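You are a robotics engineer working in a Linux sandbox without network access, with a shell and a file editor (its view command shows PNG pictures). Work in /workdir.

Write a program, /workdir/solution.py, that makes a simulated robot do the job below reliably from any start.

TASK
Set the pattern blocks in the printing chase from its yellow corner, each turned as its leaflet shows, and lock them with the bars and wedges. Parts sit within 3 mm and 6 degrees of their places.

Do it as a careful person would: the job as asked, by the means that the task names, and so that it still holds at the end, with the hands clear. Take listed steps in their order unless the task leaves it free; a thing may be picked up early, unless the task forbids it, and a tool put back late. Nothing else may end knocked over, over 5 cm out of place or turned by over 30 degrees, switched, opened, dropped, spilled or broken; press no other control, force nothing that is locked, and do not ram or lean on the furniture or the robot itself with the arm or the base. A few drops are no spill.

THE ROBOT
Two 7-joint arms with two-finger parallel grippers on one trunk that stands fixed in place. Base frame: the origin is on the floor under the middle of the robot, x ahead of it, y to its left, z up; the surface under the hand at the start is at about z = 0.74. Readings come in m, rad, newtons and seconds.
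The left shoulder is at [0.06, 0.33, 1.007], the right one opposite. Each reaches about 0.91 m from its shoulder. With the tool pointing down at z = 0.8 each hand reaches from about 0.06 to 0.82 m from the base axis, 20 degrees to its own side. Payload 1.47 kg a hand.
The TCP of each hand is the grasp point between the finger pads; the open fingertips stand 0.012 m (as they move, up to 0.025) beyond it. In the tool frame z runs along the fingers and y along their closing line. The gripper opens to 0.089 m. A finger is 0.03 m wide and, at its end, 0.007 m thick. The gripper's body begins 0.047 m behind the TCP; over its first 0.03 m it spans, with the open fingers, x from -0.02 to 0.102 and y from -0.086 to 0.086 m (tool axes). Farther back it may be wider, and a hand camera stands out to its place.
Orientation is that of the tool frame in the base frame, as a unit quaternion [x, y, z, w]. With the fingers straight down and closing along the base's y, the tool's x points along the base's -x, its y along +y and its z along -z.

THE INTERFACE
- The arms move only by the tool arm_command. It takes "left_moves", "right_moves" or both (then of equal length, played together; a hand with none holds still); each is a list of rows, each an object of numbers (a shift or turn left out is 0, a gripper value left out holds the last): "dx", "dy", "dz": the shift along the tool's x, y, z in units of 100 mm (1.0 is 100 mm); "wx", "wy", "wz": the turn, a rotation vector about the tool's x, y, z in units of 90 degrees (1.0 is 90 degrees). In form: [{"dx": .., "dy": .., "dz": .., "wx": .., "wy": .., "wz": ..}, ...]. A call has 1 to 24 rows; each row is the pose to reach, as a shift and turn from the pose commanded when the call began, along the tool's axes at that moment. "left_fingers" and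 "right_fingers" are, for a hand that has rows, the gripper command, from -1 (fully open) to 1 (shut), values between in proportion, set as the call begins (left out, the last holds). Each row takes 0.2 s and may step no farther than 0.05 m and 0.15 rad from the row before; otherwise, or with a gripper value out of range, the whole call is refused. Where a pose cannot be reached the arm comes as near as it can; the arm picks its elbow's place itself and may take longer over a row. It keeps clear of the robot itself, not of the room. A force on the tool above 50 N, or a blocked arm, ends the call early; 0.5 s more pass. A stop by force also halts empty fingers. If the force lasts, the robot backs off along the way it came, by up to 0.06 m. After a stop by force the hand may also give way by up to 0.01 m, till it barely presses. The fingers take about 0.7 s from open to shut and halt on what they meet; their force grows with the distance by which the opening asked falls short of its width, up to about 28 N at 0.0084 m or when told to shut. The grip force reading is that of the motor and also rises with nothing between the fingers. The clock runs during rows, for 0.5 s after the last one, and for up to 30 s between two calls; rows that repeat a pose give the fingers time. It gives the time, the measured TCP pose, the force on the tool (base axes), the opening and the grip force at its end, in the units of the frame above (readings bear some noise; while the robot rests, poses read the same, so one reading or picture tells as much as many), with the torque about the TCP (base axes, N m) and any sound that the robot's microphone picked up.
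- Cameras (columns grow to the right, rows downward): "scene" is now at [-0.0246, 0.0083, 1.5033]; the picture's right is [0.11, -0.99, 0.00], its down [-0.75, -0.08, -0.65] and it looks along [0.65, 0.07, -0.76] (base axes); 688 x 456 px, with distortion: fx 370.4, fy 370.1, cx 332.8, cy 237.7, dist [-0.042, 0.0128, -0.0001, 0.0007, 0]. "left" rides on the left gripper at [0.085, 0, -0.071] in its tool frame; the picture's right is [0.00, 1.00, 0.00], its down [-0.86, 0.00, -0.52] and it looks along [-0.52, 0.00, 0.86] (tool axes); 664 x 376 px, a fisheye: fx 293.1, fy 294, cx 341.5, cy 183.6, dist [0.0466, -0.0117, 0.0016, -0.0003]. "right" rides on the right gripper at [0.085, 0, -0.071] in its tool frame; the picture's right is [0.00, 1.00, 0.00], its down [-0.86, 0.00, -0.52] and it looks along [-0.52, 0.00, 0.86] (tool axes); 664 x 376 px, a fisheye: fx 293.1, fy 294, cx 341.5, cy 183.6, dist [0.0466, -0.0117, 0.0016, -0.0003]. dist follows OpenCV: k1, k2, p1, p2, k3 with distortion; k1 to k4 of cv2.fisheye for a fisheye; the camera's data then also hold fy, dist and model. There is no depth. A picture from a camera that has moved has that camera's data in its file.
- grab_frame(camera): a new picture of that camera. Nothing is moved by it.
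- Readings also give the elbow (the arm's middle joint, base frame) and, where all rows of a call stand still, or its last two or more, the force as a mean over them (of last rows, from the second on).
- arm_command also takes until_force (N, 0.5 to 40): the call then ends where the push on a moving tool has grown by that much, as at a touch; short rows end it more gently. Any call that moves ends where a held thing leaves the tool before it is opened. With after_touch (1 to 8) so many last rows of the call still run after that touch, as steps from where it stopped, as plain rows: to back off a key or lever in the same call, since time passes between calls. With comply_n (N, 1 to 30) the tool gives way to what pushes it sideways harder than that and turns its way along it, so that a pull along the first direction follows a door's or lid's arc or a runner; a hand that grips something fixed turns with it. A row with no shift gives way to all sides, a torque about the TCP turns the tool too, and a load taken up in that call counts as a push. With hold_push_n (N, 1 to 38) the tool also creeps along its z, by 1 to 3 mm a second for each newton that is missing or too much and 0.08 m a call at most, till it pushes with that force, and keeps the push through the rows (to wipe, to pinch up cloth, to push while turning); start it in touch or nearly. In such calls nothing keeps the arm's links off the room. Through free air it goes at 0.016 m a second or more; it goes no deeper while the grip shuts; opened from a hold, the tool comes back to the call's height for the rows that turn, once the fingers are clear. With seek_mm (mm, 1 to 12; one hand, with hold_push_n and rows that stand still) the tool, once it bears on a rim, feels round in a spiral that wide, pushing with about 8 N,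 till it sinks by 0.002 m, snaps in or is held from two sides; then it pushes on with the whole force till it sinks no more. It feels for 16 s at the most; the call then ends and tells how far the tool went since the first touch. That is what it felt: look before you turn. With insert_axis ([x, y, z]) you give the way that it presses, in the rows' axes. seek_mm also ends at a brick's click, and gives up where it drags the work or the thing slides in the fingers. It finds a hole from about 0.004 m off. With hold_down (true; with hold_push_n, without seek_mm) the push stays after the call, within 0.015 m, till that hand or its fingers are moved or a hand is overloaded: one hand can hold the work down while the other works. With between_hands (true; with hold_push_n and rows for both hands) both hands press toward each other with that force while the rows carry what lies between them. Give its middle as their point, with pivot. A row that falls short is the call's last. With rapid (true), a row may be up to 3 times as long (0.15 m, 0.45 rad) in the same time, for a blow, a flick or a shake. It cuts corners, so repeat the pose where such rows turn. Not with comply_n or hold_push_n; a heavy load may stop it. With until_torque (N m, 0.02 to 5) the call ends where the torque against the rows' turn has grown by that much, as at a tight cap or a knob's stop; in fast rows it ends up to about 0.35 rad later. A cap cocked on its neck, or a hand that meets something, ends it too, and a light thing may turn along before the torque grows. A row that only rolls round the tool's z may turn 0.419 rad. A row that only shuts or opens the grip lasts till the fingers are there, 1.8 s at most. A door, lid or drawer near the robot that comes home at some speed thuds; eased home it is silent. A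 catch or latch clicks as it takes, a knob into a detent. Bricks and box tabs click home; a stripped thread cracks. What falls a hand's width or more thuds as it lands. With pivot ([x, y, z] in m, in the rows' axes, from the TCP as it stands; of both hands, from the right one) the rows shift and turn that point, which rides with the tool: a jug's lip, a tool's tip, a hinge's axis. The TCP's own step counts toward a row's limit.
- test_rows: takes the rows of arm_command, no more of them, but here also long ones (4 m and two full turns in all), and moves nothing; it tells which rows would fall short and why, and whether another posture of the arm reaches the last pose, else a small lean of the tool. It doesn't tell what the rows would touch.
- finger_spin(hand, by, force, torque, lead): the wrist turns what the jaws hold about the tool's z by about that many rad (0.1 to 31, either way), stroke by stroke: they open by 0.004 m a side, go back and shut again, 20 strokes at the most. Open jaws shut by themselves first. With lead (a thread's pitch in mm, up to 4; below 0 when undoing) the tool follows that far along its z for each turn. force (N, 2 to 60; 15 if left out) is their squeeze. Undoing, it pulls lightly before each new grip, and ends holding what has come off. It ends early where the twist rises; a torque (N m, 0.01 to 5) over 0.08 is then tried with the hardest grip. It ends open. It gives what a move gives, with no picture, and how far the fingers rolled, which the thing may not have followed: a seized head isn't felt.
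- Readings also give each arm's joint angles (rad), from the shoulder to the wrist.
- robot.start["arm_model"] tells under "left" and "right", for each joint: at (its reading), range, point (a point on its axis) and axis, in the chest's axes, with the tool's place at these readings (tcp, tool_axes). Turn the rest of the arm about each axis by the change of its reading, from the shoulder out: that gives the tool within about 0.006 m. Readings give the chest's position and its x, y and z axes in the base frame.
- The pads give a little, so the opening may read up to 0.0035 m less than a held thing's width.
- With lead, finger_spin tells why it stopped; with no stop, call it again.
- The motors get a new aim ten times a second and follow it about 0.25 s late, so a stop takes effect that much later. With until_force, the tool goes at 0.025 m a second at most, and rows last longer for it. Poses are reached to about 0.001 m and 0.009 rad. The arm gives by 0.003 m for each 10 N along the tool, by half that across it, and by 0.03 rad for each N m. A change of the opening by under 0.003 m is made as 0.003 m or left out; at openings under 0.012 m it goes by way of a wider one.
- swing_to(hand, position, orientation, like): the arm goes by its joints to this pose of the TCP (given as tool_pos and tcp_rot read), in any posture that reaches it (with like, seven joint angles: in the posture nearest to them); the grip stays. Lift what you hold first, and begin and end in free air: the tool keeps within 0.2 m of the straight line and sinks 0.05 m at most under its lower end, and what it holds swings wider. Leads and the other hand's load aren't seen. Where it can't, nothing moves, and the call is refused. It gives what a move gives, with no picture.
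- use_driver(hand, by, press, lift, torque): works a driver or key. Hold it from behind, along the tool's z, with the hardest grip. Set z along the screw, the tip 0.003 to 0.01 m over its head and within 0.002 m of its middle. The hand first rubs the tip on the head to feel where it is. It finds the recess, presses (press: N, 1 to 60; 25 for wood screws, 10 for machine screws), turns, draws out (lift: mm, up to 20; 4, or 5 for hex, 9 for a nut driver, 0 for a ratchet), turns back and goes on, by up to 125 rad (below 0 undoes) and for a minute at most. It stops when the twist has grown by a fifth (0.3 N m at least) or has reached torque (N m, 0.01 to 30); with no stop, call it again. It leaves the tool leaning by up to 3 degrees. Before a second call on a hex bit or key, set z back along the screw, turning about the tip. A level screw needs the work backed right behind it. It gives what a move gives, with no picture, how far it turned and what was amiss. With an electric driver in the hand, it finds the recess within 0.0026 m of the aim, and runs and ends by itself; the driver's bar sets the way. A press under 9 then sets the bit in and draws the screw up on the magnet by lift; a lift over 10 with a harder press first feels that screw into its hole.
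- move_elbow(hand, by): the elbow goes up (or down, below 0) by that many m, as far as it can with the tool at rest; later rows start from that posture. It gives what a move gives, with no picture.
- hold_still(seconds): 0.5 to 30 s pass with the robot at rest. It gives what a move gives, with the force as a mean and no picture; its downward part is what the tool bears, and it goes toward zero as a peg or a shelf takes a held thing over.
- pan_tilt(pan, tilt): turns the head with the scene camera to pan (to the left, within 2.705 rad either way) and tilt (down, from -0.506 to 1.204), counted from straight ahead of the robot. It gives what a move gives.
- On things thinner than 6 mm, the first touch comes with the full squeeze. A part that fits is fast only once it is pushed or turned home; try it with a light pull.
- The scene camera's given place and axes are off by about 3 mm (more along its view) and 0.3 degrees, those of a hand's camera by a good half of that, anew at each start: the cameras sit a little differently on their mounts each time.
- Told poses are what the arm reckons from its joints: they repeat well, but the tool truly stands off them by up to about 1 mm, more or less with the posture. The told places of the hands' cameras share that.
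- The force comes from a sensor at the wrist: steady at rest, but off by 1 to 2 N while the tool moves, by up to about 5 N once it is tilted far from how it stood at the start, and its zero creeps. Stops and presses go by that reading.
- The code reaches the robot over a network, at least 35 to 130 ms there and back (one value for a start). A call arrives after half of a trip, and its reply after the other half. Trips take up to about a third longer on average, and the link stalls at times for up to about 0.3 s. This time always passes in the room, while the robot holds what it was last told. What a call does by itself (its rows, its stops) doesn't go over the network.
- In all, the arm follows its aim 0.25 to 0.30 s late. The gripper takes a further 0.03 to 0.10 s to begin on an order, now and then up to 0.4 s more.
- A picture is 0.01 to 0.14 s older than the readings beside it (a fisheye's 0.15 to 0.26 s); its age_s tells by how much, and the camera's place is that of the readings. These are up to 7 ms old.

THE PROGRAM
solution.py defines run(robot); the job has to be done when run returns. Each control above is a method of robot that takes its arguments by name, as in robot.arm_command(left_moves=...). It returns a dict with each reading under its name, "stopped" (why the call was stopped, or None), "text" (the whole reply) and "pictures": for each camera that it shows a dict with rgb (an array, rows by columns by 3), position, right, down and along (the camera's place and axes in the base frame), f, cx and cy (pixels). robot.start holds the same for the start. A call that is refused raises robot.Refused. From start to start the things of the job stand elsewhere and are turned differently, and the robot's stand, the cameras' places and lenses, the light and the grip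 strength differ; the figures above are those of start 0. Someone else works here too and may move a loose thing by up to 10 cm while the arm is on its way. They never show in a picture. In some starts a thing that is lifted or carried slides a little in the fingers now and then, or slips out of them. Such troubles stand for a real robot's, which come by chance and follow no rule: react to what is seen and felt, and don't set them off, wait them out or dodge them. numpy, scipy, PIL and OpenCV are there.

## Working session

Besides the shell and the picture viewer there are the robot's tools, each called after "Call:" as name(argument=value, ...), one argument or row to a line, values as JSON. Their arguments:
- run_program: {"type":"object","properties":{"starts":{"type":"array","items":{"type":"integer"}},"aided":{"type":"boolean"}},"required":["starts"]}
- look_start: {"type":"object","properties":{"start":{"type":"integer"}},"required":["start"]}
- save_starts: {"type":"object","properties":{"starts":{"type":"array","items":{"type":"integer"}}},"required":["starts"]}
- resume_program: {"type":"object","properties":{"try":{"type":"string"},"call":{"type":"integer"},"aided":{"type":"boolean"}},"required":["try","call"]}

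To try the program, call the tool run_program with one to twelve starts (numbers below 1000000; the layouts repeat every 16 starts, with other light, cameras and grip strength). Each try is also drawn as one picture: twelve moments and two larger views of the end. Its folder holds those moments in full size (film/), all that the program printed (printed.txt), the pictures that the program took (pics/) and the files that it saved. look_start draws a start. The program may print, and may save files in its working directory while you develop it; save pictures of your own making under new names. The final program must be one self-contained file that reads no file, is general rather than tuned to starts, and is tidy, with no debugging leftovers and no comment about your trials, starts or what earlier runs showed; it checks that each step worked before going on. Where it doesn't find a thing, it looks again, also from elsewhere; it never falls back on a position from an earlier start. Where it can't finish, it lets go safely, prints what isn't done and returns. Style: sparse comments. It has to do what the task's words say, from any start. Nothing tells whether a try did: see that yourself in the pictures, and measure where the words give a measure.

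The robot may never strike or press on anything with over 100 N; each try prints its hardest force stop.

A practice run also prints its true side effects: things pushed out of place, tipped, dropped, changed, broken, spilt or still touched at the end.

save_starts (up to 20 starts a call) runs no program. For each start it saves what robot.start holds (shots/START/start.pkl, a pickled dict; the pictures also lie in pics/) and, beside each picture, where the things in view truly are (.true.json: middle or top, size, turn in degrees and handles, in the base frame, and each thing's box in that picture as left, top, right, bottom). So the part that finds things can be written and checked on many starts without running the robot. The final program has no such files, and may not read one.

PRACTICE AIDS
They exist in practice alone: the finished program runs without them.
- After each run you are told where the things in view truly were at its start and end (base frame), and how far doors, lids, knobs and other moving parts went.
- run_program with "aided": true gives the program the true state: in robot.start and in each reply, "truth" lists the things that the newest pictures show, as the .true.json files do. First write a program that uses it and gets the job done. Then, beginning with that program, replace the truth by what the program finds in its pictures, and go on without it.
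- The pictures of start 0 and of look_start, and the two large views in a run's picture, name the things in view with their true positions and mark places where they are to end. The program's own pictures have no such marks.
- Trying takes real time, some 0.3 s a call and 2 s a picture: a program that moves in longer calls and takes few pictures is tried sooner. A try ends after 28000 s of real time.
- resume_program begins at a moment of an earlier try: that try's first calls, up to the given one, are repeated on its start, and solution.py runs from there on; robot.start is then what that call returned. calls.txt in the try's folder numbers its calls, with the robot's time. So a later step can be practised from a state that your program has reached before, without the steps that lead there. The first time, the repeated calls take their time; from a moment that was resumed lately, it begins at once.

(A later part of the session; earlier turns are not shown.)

View /workdir/v/a.png

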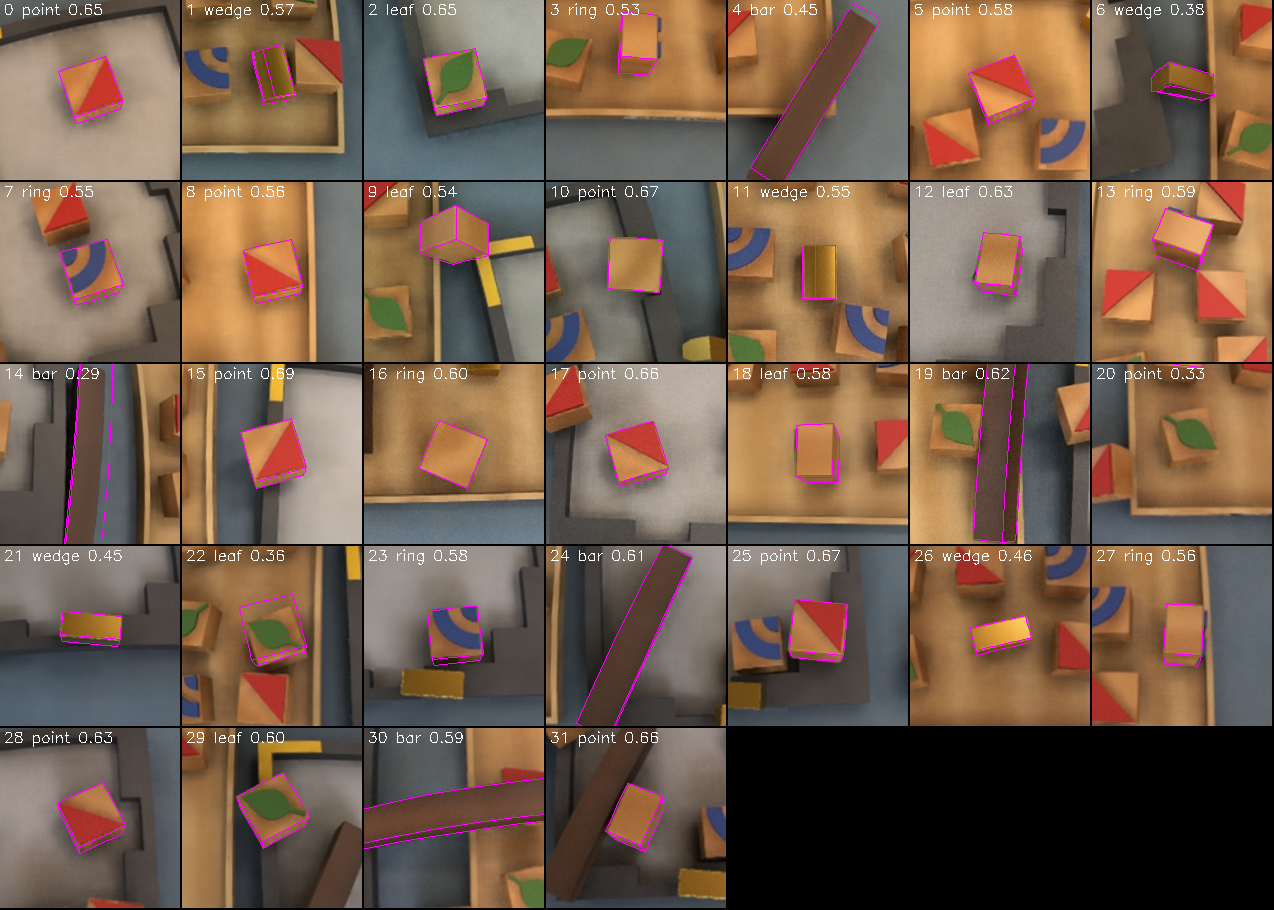

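```bash
cd /workdir && ls && wc -l src/* && cat mk.sh devlog.py && cat src/a_model.py src/b_view.py
```

```text
base.py
built.py
cam.py
col.py
dev.py
devlog.py
ex1.py
ex2.py
ex3.py
ex4.py
exp_drop.py
kin.py
lg.sh
m3.py
m4.py
metro.py
metro2.py
mk.sh
mont.py
pics
runs
shots
solution.py
src
start0
t1.py
t10.py
t11.py
t12.py
t13.py
t14.py
t15.py
t16.py
t17.py
t18.py
t19.py
t2.py
t20.py
t21.py
t22.py
t3.py
t4.py
t5.py
t6.py
t7.py
t8.py
t9.py
v
  234 src/a_model.py
   86 src/b_view.py
  159 src/c_fit.py
  105 src/d_find.py
  129 src/e_bench.py
  135 src/e_fallen.py
  144 src/f_hand.py
  257 src/g_plan.py
  248 src/h_job.py
 1497 total
#!/bin/bash
cd /workdir
cat src/[a-z]_*.py > solution.py
[ "$1" = final ] || cat devlog.py >> solution.py
python3 -c "import solution" && wc -l solution.py


import time as _time
_T = {}
def _f(v, k=1000, n=1):
    return "(" + ",".join(f"{x*k:.{n}f}" for x in np.ravel(v)) + ")"
def _pose(p):
    return _f(p.p) + f"y{p.yaw/DEG:.1f}"
class _Robot:
    def __init__(s, r):
        s.r = r; s.start = r.start; s.Refused = r.Refused; s.n = 0
    def __getattr__(s, name):
        f = getattr(s.r, name)
        def call(**k):
            s.n += 1
            o = f(**k); _T["t"] = o.get("time", _T.get("t")); _T["n"] = s.n; _T["o"] = o
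            if "truth" in o: _T["truth"] = o["truth"]
            if name != "grab_frame":
                extra = [l[:130] for l in o["text"].split("\n") if l.strip() and not any(l.startswith(x) for x in ("time", "left_", "right_", "chest", "head", "left joints", "right joints", "stopped", "truth"))]
                if extra: _log("    .", name, extra)
                if o["stopped"] and not k.get("until_force"): _log("    STOPPED", o["stopped"][:200])
            return o
        return call
_LINES = []
def _log(*a):
    _LINES.append(" ".join([f"[{_T.get('n',0)} {_T.get('t',0):.0f}]", *map(str, a)]))
    open("log.txt", "a").write(_LINES[-1] + "\n")
def _wrap(owner, name, after=None, before=None):
    f = getattr(owner, name) if not isinstance(owner, dict) else owner[name]
    def g(*a, **k):
        if before: before(*a, **k)
        t = _time.process_time()
        try:
            r = f(*a, **k)
        except Trouble as e:
            if not getattr(e, "told", 0): _log("!! Trouble in", name, e); e.told = 1
            raise
        _T["dt"] = _time.process_time() - t
        if after: after(r, *a, **k)
        return r
    if isinstance(owner, dict): owner[name] = g
    else: setattr(owner, name, g)
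def _truth(part):
    tr = _T.get("truth") or []
    tr = tr.get("things", []) if isinstance(tr, dict) else tr
    c = [t for t in tr if "centre" in t and t["name"].startswith(part.kind)]
    if not c: return ""
    t = min(c, key=lambda t: np.linalg.norm(np.array(t["centre"]) - part.centre))
    return " true-est " + _f(np.array(t["centre"]) - part.centre)
def _feel(r, h, goal, guard, **k):
    o = _T["o"]
    _log(f"    feel {h.side[0]} g{guard} short {r*1000:.1f} err", _f(h.pose.p - goal.p), "F", _f(h.force, 1), f"op {h.opening*1000:.1f}", "STOP" if o["stopped"] else "")
_wrap(Hand, "feel", _feel)
_wrap(Hand, "move")
_wrap(Hand, "set_fingers", lambda r, h, op: _log(f"    fingers {op*1000:.0f} -> {h.opening*1000:.1f} F", _f(h.force, 1)))
def _plan(r, pl, slot, parts):
    if r is None: return _log("PLAN", slot.name, None, len(parts))
    tool = r.part.pose * r.grip.pose
    _log("PLAN", slot.name, r.hand.side, "direct" if r.slot else "DETOUR", f"score {r.score:.2f} of {len(parts)}", _pose(r.part.pose), f"head {heading(tool)/DEG:.0f} tilt {180-tool.lean/DEG:.0f} cpu {_T['dt']:.1f}")
_wrap(Planner, "plan", _plan)
def _same(r, part, sightings):
    _log("  same", None if r is None else _f(r.pose.p - part.pose.p) + f" {wrap(r.pose.yaw-part.pose.yaw)/DEG:.1f}" + _truth(r))
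_wrap(globals(), "same_part", _same)
_fe = fit_edges
def fit_edges(*a, **k):
    r = _fe(*a, **k); _T["fit"] = r[1:]
    return r
def _grip(r, view, kind, grip):
    if r is None: return _log("  grip None", _T["fit"])
    a, b = grip.inverse(), r.inverse()
    _log("  grip", kind, "shift", _f(Box(kind, b).top - Box(kind, a).top), "turn", _f(Rotation.from_matrix(b.R @ a.R.T).as_rotvec(), 1 / DEG), "fit", _f(_T["fit"], 1, 2), f"cpu {_T['dt']:.1f}")
_wrap(globals(), "find_grip", _grip)
def _chase0(b, *a, **k): _T["chase"] = b.chase
_wrap(Bench, "sight_chase", lambda r, b, *a, **k: _log("  chase", r, _pose(b.chase), "moved", _f(b.chase.p - _T["chase"].p), "fit", _f(_T["fit"], 1, 2)), _chase0)
_wrap(Bench, "sight_parts", lambda r, b, v: _log("  parts", "".join(str(sum(p.kind == k for p in b.parts)) for k in COUNT), "sure", len(r), f"cpu {_T['dt']:.1f}"))
def _inspect(r, job, hand):
    out = []
    for s in job.slots:
        p = job.bench.occupant(s)
        if p is not None:
            sh, tu = job.bench.offset(s, p); out.append(f"{sh[0]*1000:.1f},{sh[1]*1000:.1f},{tu/DEG:.0f}" + ("" if p in r else "?"))
        else: out.append("-")
    _log("  forme", " ".join(out).rstrip(" -"))
_wrap(Job, "inspect", _inspect)
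_wrap(Job, "push", None, lambda job, part, way, d: _log(f"  push {d*1000:.1f}", _f(way, 1)))
_wrap(Job, "press", lambda r, *a: _log(f"  press height {r[1]*1000:.1f}"))
for _n in ("take", "put", "fill", "survey"): _wrap(Job, _n)
def _survey(r, job):
    b = job.bench
    _log("SURVEY", _pose(b.chase), [_pose(t) for t in b.trays], _pose(b.leaflet.pose), [_f(np.median(h.mounts, 0)) for h in job.hands if h.mounts])
_wrap(Job, "survey", _survey)
_STATES = []
def _P(p): return None if p is None else (p.p, p.R)
def _look(v, h):
    b = _T["job"].bench
    _STATES.append(dict(n=_T["n"], side=h.side, cast=h.cast, pose=_P(v.pose), tool=_P(v.tool), opening=h.opening, held=h.held, grip=_P(h.grip), position=v.picture["position"],
        chase=_P(b.chase), trays=[_P(t) for t in b.trays], leaflet=_P(b.leaflet.pose), table=b.table, parts=[(p.kind, _P(p.pose)) for p in b.parts], truth=_T.get("truth")))
_wrap(Hand, "look", _look)
_wrap(Job, "work", None, lambda job: _T.update(job=job))
_wrap(Job, "recover", None, lambda job: _log("RECOVER at", _f(job.active.aim.p), job.active.held))
_run = run
def run(robot):
    t = _time.time()
    try:
        _run(_Robot(robot))
        robot.grab_frame(camera="scene")
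    finally:
        import pickle
        pickle.dump(_STATES, open("states.pkl", "wb"))
    _log("END real", round(_time.time() - t))
    print("\n".join(l[:160] for l in _LINES if any(k in l for k in ("!!", "STOPPED", "END", "DETOUR")))[-900:])
"""Set the star forme: 16 pattern blocks, two bars and two wedges in the printing chase."""
import functools
import itertools
from collections import namedtuple

import cv2
import numpy as np
from scipy.spatial.transform import Rotation

MM = 0.001
DEG = np.pi / 180
UP = np.array([0.0, 0.0, 1.0])

TABLE, TRAY_FLOOR, TRAY_RIM, CHASE_FLOOR, CHASE_TOP = 0.740, 0.746, 0.756, 0.748, 0.760
TRAY_HALF, RIM_WIDTH = np.array([0.130, 0.125]), 0.005
LEAFLET_WIDTH, LEAFLET_HEIGHT, LEAFLET_LEAN = 0.43, 0.31, 0.58

# The chase's frame is that of the leaflet's view from above: yellow corner at -x, +y.
OUTER, INNER, SLOT, POCKET, STEP = 104 * MM, 92 * MM, 80 * MM, 94.5 * MM, 53 * MM
POCKET_MID, POCKET_HALF = 19.6 * MM, 20.35 * MM
PITCH = 36.1 * MM

BLOCKS = ("leaf", "point", "ring")
RELIEF, WEDGE_TAPER, WEDGE_FOOT, BEVEL = 2 * MM, 8.5 * MM, 11 * MM, 0.3 * MM
SIZE = {"bar": np.array([143.2, 24, 22]) * MM, "wedge": np.array([40, 17, 24]) * MM,
        **{kind: np.array([36, 36, 28]) * MM for kind in BLOCKS}}
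COUNT = {"leaf": 4, "point": 8, "ring": 4, "bar": 2, "wedge": 2}

# The leaflet's pattern, with the corner that holds the stem, the red right angle or the ring's centre.
PATTERN = [
    ["leaf SE", "point SW", "point SE", "leaf SW"],
    ["point NE", "ring SE", "ring SW", "point NW"],
    ["point SE", "ring NE", "ring NW", "point SW"],
    ["leaf NE", "point NW", "point NE", "leaf NW"],
]
CORNER_TURN = {"SW": 0.0, "SE": 90 * DEG, "NE": 180 * DEG, "NW": -90 * DEG}


def wrap(angle, period=2 * np.pi):
    return (angle + period / 2) % period - period / 2


def unit(v):
    return v / np.linalg.norm(v, axis=-1, keepdims=True)


def ramp(x, zero, one):
    return np.clip((x - zero) / (one - zero), 0, 1)


def spin(vector):
    return Rotation.from_rotvec(vector).as_matrix()


def tool_turn(yaw, tilt):
    """Fingers down, with the camera toward `yaw` and the fingertips leaning that way by `tilt`."""
    return spin(yaw * UP) @ spin([0, -tilt, 0]) @ np.diag([1.0, -1, -1])


class Trouble(Exception):
    """A step did not go as planned."""


class Pose:
    def __init__(self, p=(0, 0, 0), R=None):
        self.p = np.array(p, float)
        self.R = np.eye(3) if R is None else R

    @staticmethod
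    def flat(x, y, z, yaw=0.0):
        return Pose((x, y, z), spin(yaw * UP))

    @property
    def yaw(self):
        return np.arctan2(self.R[1, 0], self.R[0, 0])

    @property
    def lean(self):
        return np.arccos(np.clip(self.R[2, 2], -1, 1))

    def __call__(self, points):
        return np.asarray(points) @ self.R.T + self.p

    def __mul__(self, other):
        return Pose(self(other.p), self.R @ other.R)

    def inverse(self):
        return Pose(-self.R.T @ self.p, self.R.T)

    def shifted(self, shift):
        return Pose(self.p + shift, self.R)

    def turned(self, vector, about=None):
        about, R = self.p if about is None else about, spin(vector)
        return Pose(about + R @ (self.p - about), R @ self.R)


class Box:
    """A part or an obstacle; its pose is that of the middle of its underside."""

    def __init__(self, kind, pose, size=None):
        self.kind, self.pose = kind, pose
        self.size = SIZE[kind] if size is None else np.array(size)

    @property
    def centre(self):
        return self.pose([0, 0, self.size[2] / 2])

    @property
    def top(self):
        return self.pose([0, 0, self.size[2]])

    def points(self, n=5):
        t = np.linspace(-0.5, 0.5, n)
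        grid = np.stack(np.meshgrid(t, [-0.5, 0.5], [0, 1]), -1).reshape(-1, 3)
        return self.pose(grid * self.size)

    def distance(self, points):
        """Distance of points from the box, negative inside."""
        q = np.abs(self.pose.inverse()(points) - [0, 0, self.size[2] / 2]) - self.size / 2
        return np.linalg.norm(np.maximum(q, 0), axis=-1) + np.minimum(q.max(-1), 0)


def body_height(kind):
    return SIZE[kind][2] - RELIEF * (kind in BLOCKS)


def clearance(points, boxes):
    """The least distance of the points from any of the boxes, up to 20 mm."""
    middle = points.mean(0)
    span = np.linalg.norm(points - middle, axis=1).max() + 0.02
    near = [box for box in boxes if np.linalg.norm(box.pose.p - middle) < span + np.linalg.norm(box.size)]
    return min([0.02] + [box.distance(points).min() for box in near])


def patch(x0, x1, y0, y1):
    return np.array([(x0, y0), (x1, y0), (x1, y1), (x0, y1)])


def rectangle(a, b):
    return patch(-a, a, -b, b)


def motif_outlines(kind):
    """Counter-clockwise outlines of a block's relief, with its marked corner at -x, -y."""
    if kind == "point":
        return [np.array([(-16.8, -16.8), (16.8, -16.8), (-16.8, 16.8)]) * MM]
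    if kind == "ring":
        t = np.linspace(0, np.pi / 2, 13)
        arc = np.stack([np.cos(t), np.sin(t)], 1)
        return [(np.vstack([[0, 0], 10.8 * arc]) - 16.75) * MM, (np.vstack([31 * arc, 19.7 * arc[::-1]]) - 16.75) * MM]
    along = [-22.3, -12.9, -7.9, -4, 0, 4, 7.9, 12.9, 21.1]
    across = [1.6, 1.6, 6.8, 9.5, 10.5, 10.1, 8.6, 5.75, 0.1]
    half = np.stack([along, across], 1)
    return [np.vstack([half * [1, -1], half[::-1]]) @ spin(45 * DEG * UP)[:2, :2].T * MM]


def chase_outlines():
    near, far = POCKET_MID + POCKET_HALF, POCKET_MID - POCKET_HALF
    side = [(SLOT, INNER), (SLOT, near), (POCKET, near), (POCKET, far), (SLOT, far), (SLOT, -STEP)]
    inner = [(-INNER, INNER)] + side + [(STEP, -STEP)] + [(-y, -x) for x, y in side[::-1]]
    return [rectangle(OUTER, OUTER), np.array(inner)]


def yellow_mark():
    return [patch(-OUTER, -INNER, OUTER - 0.05, INNER), patch(-OUTER, 0.05 - OUTER, INNER, OUTER)]


def walls(kind, pose):
    """The raised rim of a tray or the chase, as boxes."""
    if kind == "tray":
        (a, b), height = TRAY_HALF, TRAY_RIM - TABLE
        spans = [(-a, a, -b, RIM_WIDTH - b), (-a, a, b - RIM_WIDTH, b),
                 (-a, RIM_WIDTH - a, -b, b), (a - RIM_WIDTH, a, -b, b)]
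    else:
        height = CHASE_TOP - TABLE
        spans = [(-OUTER, -INNER, -OUTER, OUTER), (-OUTER, OUTER, INNER, OUTER), (SLOT, OUTER, -OUTER, OUTER),
                 (-OUTER, OUTER, -OUTER, -SLOT), (STEP, OUTER, -OUTER, -STEP)]
    return [Box("wall", pose * Pose(((x0 + x1) / 2, (y0 + y1) / 2, 0)), (x1 - x0, y1 - y0, height))
            for x0, x1, y0, y1 in spans]


def fingertip(opening):
    """How far the fingertips stand beyond the TCP."""
    return np.interp(opening / MM, [0, 13, 22, 36, 45, 53, 67, 89], [25.1, 25.4, 25.3, 24.6, 23.6, 22.4, 19.4, 12.3]) * MM


def finger_points(opening):
    """Points on the lower ends of both fingers (pad and boss), in the tool frame."""
    pad = [(x, z) for x in (-15, 15) for z in (3, 6, 9, 12, 15, 18, 22)] + [(x, 0) for x in range(-12, 13, 4)]
    pad += [(-14.1, 0.9), (14.1, 0.9)]
    boss = [(8 * np.sin(t), 15.5 - 8 * np.cos(t)) for t in np.linspace(-np.pi / 2, np.pi / 2, 7)] + [(-8, 22), (8, 22)]
    half = [(x, y, -z) for x, z in pad for y in (0, 3.5, 7)] + [(x, 12.5, -z) for x, z in boss]
    half = np.array(half) * MM + [0, opening / 2, fingertip(opening)]
    return np.vstack([half, half * [1, -1, 1]])


def hand_points(opening):
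    """Extreme points of the gripper's links, body, camera and wrist, in the tool frame."""
    knuckle = max(0.055, opening / 2 + 0.042)
    half = [(0, knuckle, -0.045), (0, knuckle, -0.075), (0.025, 0.05, -0.047), (-0.025, 0.05, -0.047),
            (0.102, 0.02, -0.055), (0.11, 0.02, -0.085), (-0.06, 0.03, -0.10), (0.05, 0.06, -0.17), (-0.05, 0.06, -0.17)]
    half = np.array(half)
    return np.vstack([half, half * [1, -1, 1], finger_points(opening)[::7]])


def finger_bodies(opening):
    """Corner points of the convex pieces that hide things from a hand's camera, in the tool frame."""
    half, tip = opening / 2 / MM, fingertip(opening) / MM
    pad = [(x, half + y, tip - z) for x in (-15, 15) for y, z in ((0, 0), (7.5, 0), (0, 42), (12, 42))]
    link = [(x, y, z) for x in (-13, 13) for y, z in ((half, tip - 42), (half + 17, tip - 37), (max(half + 40, 58), -50), (half, -50))]
    return [np.array(points) * MM * [1, side, 1] for points in (pad, link) for side in (1, -1)]


class Slot:
    """A place in the chase. `across` and `down` count the blocks between it and the yellow corner."""

    def __init__(self, name, kind, x, y, yaw, across=0, down=0):
        self.name, self.kind, self.across, self.down = name, kind, across, down
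        self.pose = Pose.flat(x, y, CHASE_FLOOR - TABLE, yaw)


def forme():
    """All places, in the leaflet's order."""
    slots = []
    for row, line in enumerate(PATTERN):
        for column, entry in enumerate(line):
            kind, corner = entry.split()
            x, y = (column + 0.5) * PITCH - INNER, INNER - (row + 0.5) * PITCH
            slots.append(Slot(f"{kind} block {row + 1},{column + 1}", kind, x, y, CORNER_TURN[corner], column, row))
    for kind, out in (("bar", 4 * PITCH - INNER + 12 * MM), ("wedge", POCKET - 9 * MM)):
        slots.append(Slot(f"first {kind}", kind, out, POCKET_MID, 90 * DEG))
        slots.append(Slot(f"second {kind}", kind, -POCKET_MID, -out, 180 * DEG))
    return slots


TABLE_CHROMA = np.array([-0.16, 0.13])
# Mixes of red, green and blue in which a thing stands out from what lies round it.
MIXES = {"leaf": (-1, 1, 0), "ring": (-0.7, 0, 0.7), "point": (0.6, -1, 0), "wood": (0.8, 0, -0.8),
         "iron": (0.4, -0.4, -1), "dark": (-0.5, -0.5, -0.5), "light": (0.5, 0.5, 0.5)}


class View:
    """One picture with its camera. `cast` is the camera's colour cast, `mount` the error of its mounting."""

    def __init__(self, picture, cast=(0, 0), mount=Pose()):
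        self.picture = picture
        axes = np.stack([picture["right"], picture["down"], picture["along"]], 1)
        self.pose = Pose(picture["position"], axes) * mount
        self.raw = np.asarray(picture["rgb"], np.float32)
        self.rgb = self.raw * np.exp([-cast[0], 0, -cast[1]]).astype(np.float32)
        r, g, b = np.log(cv2.GaussianBlur(self.rgb, (0, 0), 0.7) + 3).transpose(2, 0, 1)
        self.red, self.blue, self.light = r - g, b - g, g
        self.colours = {}
        self.level = np.median(self.rgb[::8, ::8]) + 15
        self.seen = np.zeros(g.shape, np.float32)
        self.seen[3:-3, 3:-3] = 1
        if picture["model"] == "fisheye":
            rows, columns = np.indices(g.shape)
            self.seen[(np.hypot(columns - picture["cx"], rows - picture["cy"]) > 305) | (rows > 354)] = 0

    def project(self, points):
        p, k = self.picture, self.picture["dist"]
        x, y, z = np.moveaxis((np.asarray(points) - self.pose.p) @ self.pose.R, -1, 0)
        if p["model"] == "fisheye":
            radius = np.maximum(np.hypot(x, y), 1e-9)
            angle = np.minimum(np.arctan2(radius, z), 1.5)
            scale = angle * np.polyval([k[3], k[2], k[1], k[0], 1], angle ** 2) / radius
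            u, v = x * scale, y * scale
        else:
            x, y = x / np.maximum(z, 1e-3), y / np.maximum(z, 1e-3)
            r2 = np.minimum(x * x + y * y, 2)
            scale = np.polyval([k[4], k[1], k[0], 1], r2)
            u = x * scale + 2 * k[2] * x * y + k[3] * (r2 + 2 * x * x)
            v = y * scale + 2 * k[3] * x * y + k[2] * (r2 + 2 * y * y)
        return np.stack([p["cx"] + p["f"] * u, p["cy"] + p.get("fy", p["f"]) * v], -1)

    def at(self, image, pixels):
        pixels = np.asarray(pixels, np.float32)
        flat = pixels.reshape(-1, 1, 2) if pixels.ndim != 3 else pixels
        values = cv2.remap(image, flat, None, cv2.INTER_LINEAR)
        return values.reshape(pixels.shape[:-1] + image.shape[2:])

    def read(self, image, points):
        return self.at(image, self.project(points))

    def outline(self, points, grow=0):
        """Mask of the convex body that the points span."""
        a, b = np.triu_indices(len(points), 1)
        t = np.linspace(0, 1, 7)[:, None, None]
        pixels = self.project(points[a] * t + points[b] * (1 - t)).reshape(-1, 2)
        hull = cv2.convexHull(np.round(np.clip(pixels, -2000, 2000)).astype(np.int32))
        mask = cv2.fillConvexPoly(np.zeros(self.seen.shape, np.uint8), hull, 1)
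        return cv2.dilate(mask, np.ones((2 * grow + 1,) * 2, np.uint8)) > 0

    def colour(self, kind):
        """How well each pixel's colour suits a kind of thing, from 0 to 1."""
        if kind not in self.colours:
            self.colours[kind] = self.match(kind).astype(np.float32)
        return self.colours[kind]

    def match(self, kind):
        a, b = self.red, self.blue
        if kind == "leaf":
            return ramp(a, 0.0, -0.15) * ramp(b, -0.1, -0.25)
        if kind == "ring":
            return ramp(b, 0.2, 0.33) * ramp(b + a, 0.03, 0.15)
        if kind == "point":
            return ramp(a + 0.8 * b, 0.3, 0.55) * ramp(a, 0.45, 0.65)
        if kind == "bar":
            return ramp(a, 0.02, 0.1) * ramp(a, 0.8, 0.6) * ramp(b + 0.9 * a, -0.06, 0.04)
        if kind == "wedge":
            return np.maximum(ramp(-b - 1.5 * a, 0.28, 0.45) * ramp(a, -0.15, -0.05), ramp(self.raw[..., 1], 224, 238))
        if kind == "wood":
            return ramp(a - b, 0.1, 0.4)
        if kind == "any":
            return np.ones_like(a)
        if kind == "yellow":
            return ramp(-b - 1.5 * a, 0.3, 0.55) * ramp(a, -0.15, -0.05)
        return ramp(b - a, 0.1, 0.2) * ramp(b - a, 0.55, 0.42)
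```

```bash
cd /workdir && cat src/c_fit.py src/d_find.py
```

```text
FLAT = (4 * MM, 4 * MM, 0, 0, 0, 6 * DEG)


def shape_of(kind):
    """A thing as prisms: outline, bottom, top and the contrast of its edges."""
    if kind == "chase":
        outer, inner = chase_outlines()
        return [(outer, 0, CHASE_TOP - TABLE, "iron"), (inner, CHASE_FLOOR - TABLE, CHASE_TOP - TABLE, "any")]
    if kind == "tray":
        return [(rectangle(*TRAY_HALF), 0, TRAY_RIM - TABLE, "wood")]
    length, width, height = SIZE[kind]
    if kind in BLOCKS:
        return [(outline, height - 0.75 * RELIEF, height, kind) for outline in motif_outlines(kind)]
    top = rectangle(length / 2 - BEVEL, width / 2 - BEVEL)
    return [(top, height, height, kind)] + [(top, 0, height, kind)] * (kind == "bar")


def shape_with(slots):
    """The chase with the reliefs of the blocks that sit in it."""
    return shape_of("chase") + [
        (outline @ slot.pose.R[:2, :2].T + slot.pose.p[:2], slot.pose.p[2] + bottom, slot.pose.p[2] + top, contrast)
        for slot in slots if slot.kind in BLOCKS for outline, bottom, top, contrast in shape_of(slot.kind)]


def silhouette(shape, eye, spacing):
    """Points on the edges that bound the prisms as seen from `eye`, with outward directions and contrasts."""
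    points, outward, contrasts = [], [], []
    for outline, bottom, top, contrast in shape:
        ends = np.roll(outline, -1, 0) if len(outline) > 2 else outline[1:]
        for a, b in zip(outline, ends):
            length = np.linalg.norm(b - a)
            normal = np.array([b[1] - a[1], a[0] - b[0], 0]) / length
            z = bottom if normal[:2] @ (eye[:2] - a) > 0 else top
            n = int(length / spacing + 0.6)
            for t in 0.05 + 0.9 * (np.arange(n) + 0.5) / max(n, 1):
                points.append([*(a + t * (b - a)), z])
                outward.append(normal)
                contrasts.append(contrast)
    return np.array(points), np.array(outward), np.array(contrasts)


def hidden(eye, points, boxes):
    """Which points lie behind one of the boxes."""
    behind = np.zeros(len(points), bool)
    for box in boxes:
        back = box.pose.inverse()
        half = box.size / 2 + [MM, MM, -RELIEF / 2]
        start = back(eye) - [0, 0, half[2]]
        way = back(points) - back(eye) + 1e-12
        a, b = (-half - start) / way, (half - start) / way
        enter, leave = np.minimum(a, b).max(1), np.maximum(a, b).min(1)
        behind |= (enter < leave) & (enter < 1) & (leave > 0)
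    return behind


def nearest_edges(view, pixels, normals, contrasts, reach):
    """Offset along each normal to the clearest edge within reach (pixels), and its steepness."""
    steps = np.arange(-reach - 1, reach + 1.01, 0.5)
    line = pixels[:, None] + steps[:, None] * normals[:, None]
    along = (normals[:, ::-1] * [1, -1])[:, None]
    profile = np.mean([view.at(view.rgb, line + k * along) for k in (-1.5, -0.5, 0.5, 1.5)], 0) / view.level
    change, slope = profile[:, :-2] - profile[:, 2:], np.zeros((len(line), len(steps) - 2))
    for name in set(contrasts):
        these = contrasts == name
        if name in MIXES:
            slope[these] = change[these] @ MIXES[name]
        else:
            within = view.at(view.colour(name), (line[:, 1:-1] - 3 * normals[:, None])[these])
            slope[these] = np.linalg.norm(change[these], axis=2) * within
    steps, rows = steps[1:-1], np.arange(len(pixels))
    k = (slope * (1 - 0.3 * (steps / reach) ** 2))[:, 1:-1].argmax(1) + 1
    before, peak, after = slope[rows, k - 1], slope[rows, k], slope[rows, k + 1]
    between = np.clip(0.5 * (after - before) / np.maximum(2 * peak - before - after, 1e-6), -1, 1)
    return steps[k] + 0.5 * between, peak


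def fit_edges(view, shape, guess, doubt, reaches=(4, 3, 2, 2), boxes=(), axes=np.eye(3), spacing=2.5 * MM):
    """Move a shape till its edges lie on those of the picture.

    `doubt` tells how far it may shift along and turn about `axes`. Gives the pose, the share of
    the visible edge that the picture bears out, and the share of the edge that is visible."""
    basis = np.diag(doubt)[np.array(doubt) > 0]
    change = np.zeros(len(basis))

    def moved(amounts):
        step = amounts @ basis
        return guess.turned(axes @ step[3:]).shifted(axes @ step[:3])

    for reach in reaches:
        pose = moved(change)
        points, outward, contrasts = silhouette(shape, pose.inverse()(view.pose.p), spacing)
        visible = (view.read(view.seen, pose(points)) > 0.99) & ~hidden(view.pose.p, pose(points), boxes)
        if visible.sum() < 8:
            return guess, 0.0, 0.0
        points, outward, contrasts = points[visible], outward[visible], contrasts[visible]
        pixels = view.project(pose(points))
        tangents = unit(view.project(pose(points + 1e-4 * np.cross(UP, outward))) - pixels)
        normals = tangents[:, ::-1] * [1, -1]
        normals *= np.sign((normals * (view.project(pose(points + 1e-4 * outward)) - pixels)).sum(1))[:, None]
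        offsets, steepness = nearest_edges(view, pixels, normals, contrasts, reach)
        slopes = np.stack([((view.project(moved(change + 1e-3 * e)(points)) - pixels) * normals).sum(1) / 1e-3
                           for e in np.eye(len(change))], 1)
        step = np.zeros(len(change))
        for scale in np.geomspace(reach, 0.4, 6):
            weights = ramp(steepness, 0.02, 0.12) / (1 + ((offsets - slopes @ step) / scale) ** 2) ** 2
            weighted = slopes.T * weights
            step = np.linalg.solve(weighted @ slopes + np.eye(len(step)), weighted @ offsets - change)
        change += step
    agree = (np.abs(offsets - slopes @ step) < 1) & (steepness > 0.04)
    return moved(change), agree.mean(), visible.mean()


def fit_best(view, shape, guesses, doubt, **options):
    """The best of the fits that begin at several guesses."""
    if len(guesses) == 1:
        return fit_edges(view, shape, guesses[0], doubt, **options)
    rough = {**options, "reaches": (5, 3, 2), "spacing": 2 * options.get("spacing", 2.5 * MM)}
    fits = [fit_edges(view, shape, guess, doubt, **rough) for guess in guesses]
    return fit_edges(view, shape, max(fits, key=lambda fit: fit[1] * fit[2])[0], doubt, **options)


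def round_about(pose, spread):
    shifts = np.arange(-spread, spread + MM, 5 * MM)
    return [pose.shifted([x, y, 0]) for x in shifts for y in shifts]


class Sheet:
    """A map of a patch of the table, seen from straight above."""

    def __init__(self, low, high, step):
        self.step = step
        self.xy = np.stack(np.meshgrid(np.arange(low[0], high[0], step), np.arange(low[1], high[1], step)), -1)

    def read(self, view, image, z):
        return view.read(image * view.seen, np.dstack([self.xy, np.full(self.xy.shape[:2], z)]))

    def stamp(self, outlines, yaw, radius):
        image = np.zeros(((2 * radius + 1) * 4,) * 2, np.uint8)
        turned = [(o @ spin(yaw * UP)[:2, :2].T / self.step + radius + 0.5) * 4 - 0.5 for o in outlines]
        cv2.fillPoly(image, [np.round(o * 16).astype(np.int32) for o in turned], 1, shift=4)
        image = cv2.resize(image.astype(np.float32), (2 * radius + 1,) * 2, interpolation=cv2.INTER_AREA)
        return image / image.sum()

    def search(self, terms, yaws, least, apart, most):
        """Best places for a pattern, as (score, pose), no two closer than `apart` along and across it.

        A term is a map, the outlines within which it is averaged, and a weight."""
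        radius = int(max(np.linalg.norm(o, axis=1).max() for _, outlines, _ in terms for o in outlines) / self.step) + 2
        scores = np.array([sum(cv2.filter2D(layer, -1, weight * self.stamp(outlines, yaw, radius), borderType=cv2.BORDER_CONSTANT)
                               for layer, outlines, weight in terms) for yaw in yaws])
        best, found = scores.max(0), []
        while len(found) < most and best.max() > least:
            at = np.unravel_index(best.argmax(), best.shape)
            pose = Pose.flat(*self.xy[at], TABLE, yaws[scores[:, at[0], at[1]].argmax()])
            found.append((best[at], pose))
            best[(np.abs((self.xy - self.xy[at]) @ pose.R[:2, :2]) < apart).all(2)] = -1
        return found


def colour_cast(picture):
    """The camera's colour cast, from the commonest colour on the table."""
    view, sheet = View(picture), Sheet((0.3, -0.45), (0.7, 0.45), 5 * MM)
    seen = sheet.read(view, view.seen, TABLE) > 0.99
    chroma = np.stack([sheet.read(view, channel, TABLE)[seen] for channel in (view.red, view.blue)], 1)
    centre = TABLE_CHROMA
    for radius in (0.3, 0.2, 0.1, 0.1):
        centre = np.median(chroma[np.linalg.norm(chroma - centre, axis=1) < radius], 0)
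    return centre - TABLE_CHROMA


def mounting(view, tool, opening):
    """The error of a hand camera's mounting, from where the open finger pads show in its picture."""
    tip, half, pads = fingertip(opening), opening / 2 + 0.8 * MM, []
    for side in (1, -1):
        sole = np.array([(-12 * MM, side * half), (12 * MM, side * half)])
        toe = np.array([(14.3 * MM, side * (half + 2 * MM)), (14.3 * MM, side * (half + 6 * MM))])
        pads += [(sole[::side], tip, tip, "dark"), (toe[::side], tip - 1.1 * MM, tip - 1.1 * MM, "dark")]
    pose, support, _ = fit_edges(view, pads, tool, (2 * MM,) * 3 + (0,) * 3, (12, 8, 5, 3, 2), spacing=MM)
    return Pose(view.pose.R.T @ (tool.p - pose.p)) if support > 0.7 else None


def brightness(view, sheet):
    """Log brightness of the picture over that of the table."""
    table = sheet.read(view, view.colour("table"), TABLE) > 0.5
    return view.light - (np.median(sheet.read(view, view.light, TABLE)[table]) if table.any() else view.light.mean())


def find_table(view, sheet):
    """The outline of the table's top."""
    _, labels, stats, _ = cv2.connectedComponentsWithStats(
        cv2.erode((sheet.read(view, view.colour("table"), TABLE) > 0.5).astype(np.uint8), np.ones((3, 3), np.uint8)))
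    large = 1 + np.flatnonzero(stats[1:, cv2.CC_STAT_AREA] > 0.1 * stats[1:, cv2.CC_STAT_AREA].max())
    return cv2.convexHull(sheet.xy[np.isin(labels, large)].astype(np.float32))


def find_leaflet(view, sheet):
    """The leaflet as a thin box, or None."""
    half = LEAFLET_WIDTH / 2
    white = sheet.read(view, ramp(brightness(view, sheet), 0.1, 0.35) * ramp(np.abs(view.red - view.blue), 0.25, 0.15), TABLE)
    table = sheet.read(view, view.colour("table"), TABLE)
    terms = [(white, [patch(0, 0.016, -half, half)], 1), (white, [patch(-0.016, 0, -half, half)], -1),
             (table, [patch(0, 0.1, -half, half)], -1),
             (table, [patch(0, 0.04, half + 0.01, half + 0.04), patch(0, 0.04, -half - 0.04, -half - 0.01)], 0.3)]
    for _, foot in sheet.search(terms, np.arange(-30, 31, 3) * DEG, 0.6, 1, 1):
        guess = foot * Pose(R=spin([0, LEAFLET_LEAN - 90 * DEG, 0]))
        paper = [(patch(0, LEAFLET_HEIGHT, -half, half), 0, 0, "light")]
        pose = fit_edges(view, paper, guess, FLAT, spacing=10 * MM)[0]
        return Box("leaflet", pose * Pose((LEAFLET_HEIGHT / 2, 0, -0.02)), (LEAFLET_HEIGHT, LEAFLET_WIDTH, 0.02))


def find_trays(view, sheet):
    wood = sheet.read(view, view.colour("wood"), TRAY_FLOOR)
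    inside, around = rectangle(*TRAY_HALF), rectangle(*(TRAY_HALF + 0.015))
    found = sheet.search([(wood, [inside], 1), (wood, [around, inside], -1)], np.arange(-45, 45, 3) * DEG, 0.4, 0.24, 2)
    return [fit_edges(view, shape_of("tray"), guess, FLAT, spacing=8 * MM)[0] for _, guess in found]


def find_chase(view, sheet):
    """The pose of the chase, or None."""
    grey = ramp(np.hypot(view.red, view.blue), 0.2, 0.12) * ramp(brightness(view, sheet), -0.1, -0.4)
    frame, yellow = sheet.read(view, grey, CHASE_TOP), sheet.read(view, view.colour("yellow"), CHASE_TOP)
    terms = [(frame, chase_outlines(), 1), (frame, chase_outlines()[1:], -0.5), (yellow, yellow_mark(), 0.5)]
    for _, guess in sheet.search(terms, np.arange(0, 360, 4) * DEG, 0.5, 1, 1):
        pose, support, _ = fit_edges(view, shape_of("chase"), guess, FLAT, (6, 4, 3, 2, 2), spacing=5 * MM)
        return pose if support > 0.4 else None


def find_parts(view, sheet, floor_under):
    """The upright parts on a sheet, roughly placed, each with a score."""
    found, eye = [], view.pose.p
    for kind, (length, width, height) in SIZE.items():
        z, colour, top = TRAY_FLOOR - 2 * MM + height, view.colour(kind), rectangle(length / 2, width / 2)
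        layer = sheet.read(view, colour, z)
        if kind in BLOCKS:
            inside, around, yaws = motif_outlines(kind), motif_outlines(kind) + [top], np.arange(0, 360, 9)
        else:
            layer = np.minimum(layer, sheet.read(view, colour, z - height + (WEDGE_TAPER if kind == "wedge" else 6 * MM)))
            inside, around = [top], [top, rectangle(length / 2 + 6 * MM, width / 2 + 6 * MM)]
            yaws = np.arange(0, 180, 3 if kind == "bar" else 9)
        if layer.sum() * sheet.step ** 2 < 100 * MM ** 2:
            continue
        for score, guess in sheet.search([(layer, inside, 1), (layer, around, -1)], yaws * DEG, 0.42, 0.85 * SIZE[kind][:2], 12):
            floor = floor_under(guess.p)
            middle = eye + ([*guess.p[:2], z] - eye) * (floor + height - eye[2]) / (z - eye[2])
            found.append((score, Box(kind, Pose([*middle[:2], floor], guess.R))))
    return found


def find_grip(view, kind, grip):
    """The tool's pose in the frame of the part that it holds, or None. The part may have slid between the pads."""
    expected, shape, pads = view.tool * grip.inverse(), shape_of(kind), view.tool([0, 0, 0.018])
    side = view.tool.R[:, 1]
    axes = np.stack([unit(np.cross(UP, side)), side, unit(np.cross(np.cross(UP, side), side))], 1)
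    doubt = np.array([1.5 * MM, 0.3 * MM, 0.6 * MM, 0, 1.5 * DEG, 0])
    pose, support, _ = fit_edges(view, shape, expected, doubt, axes=axes, spacing=1.5 * MM)
    if support < 0.8:
        guesses = [expected.turned(side * pitch, pads).shifted(axes[:, 0] * ahead - UP * down)
                   for ahead in np.arange(-6, 7, 3) * MM for down in (0, 4 * MM, 8 * MM) for pitch in np.arange(-20, 21, 10) * DEG]
        slid = fit_best(view, shape, guesses, doubt * [2, 1, 4, 0, 3, 0], axes=axes, spacing=1.5 * MM)
        if slid[1] > support + 0.15:
            pose, support, _ = slid
    return pose.inverse() * view.tool if support > 0.5 else None
```

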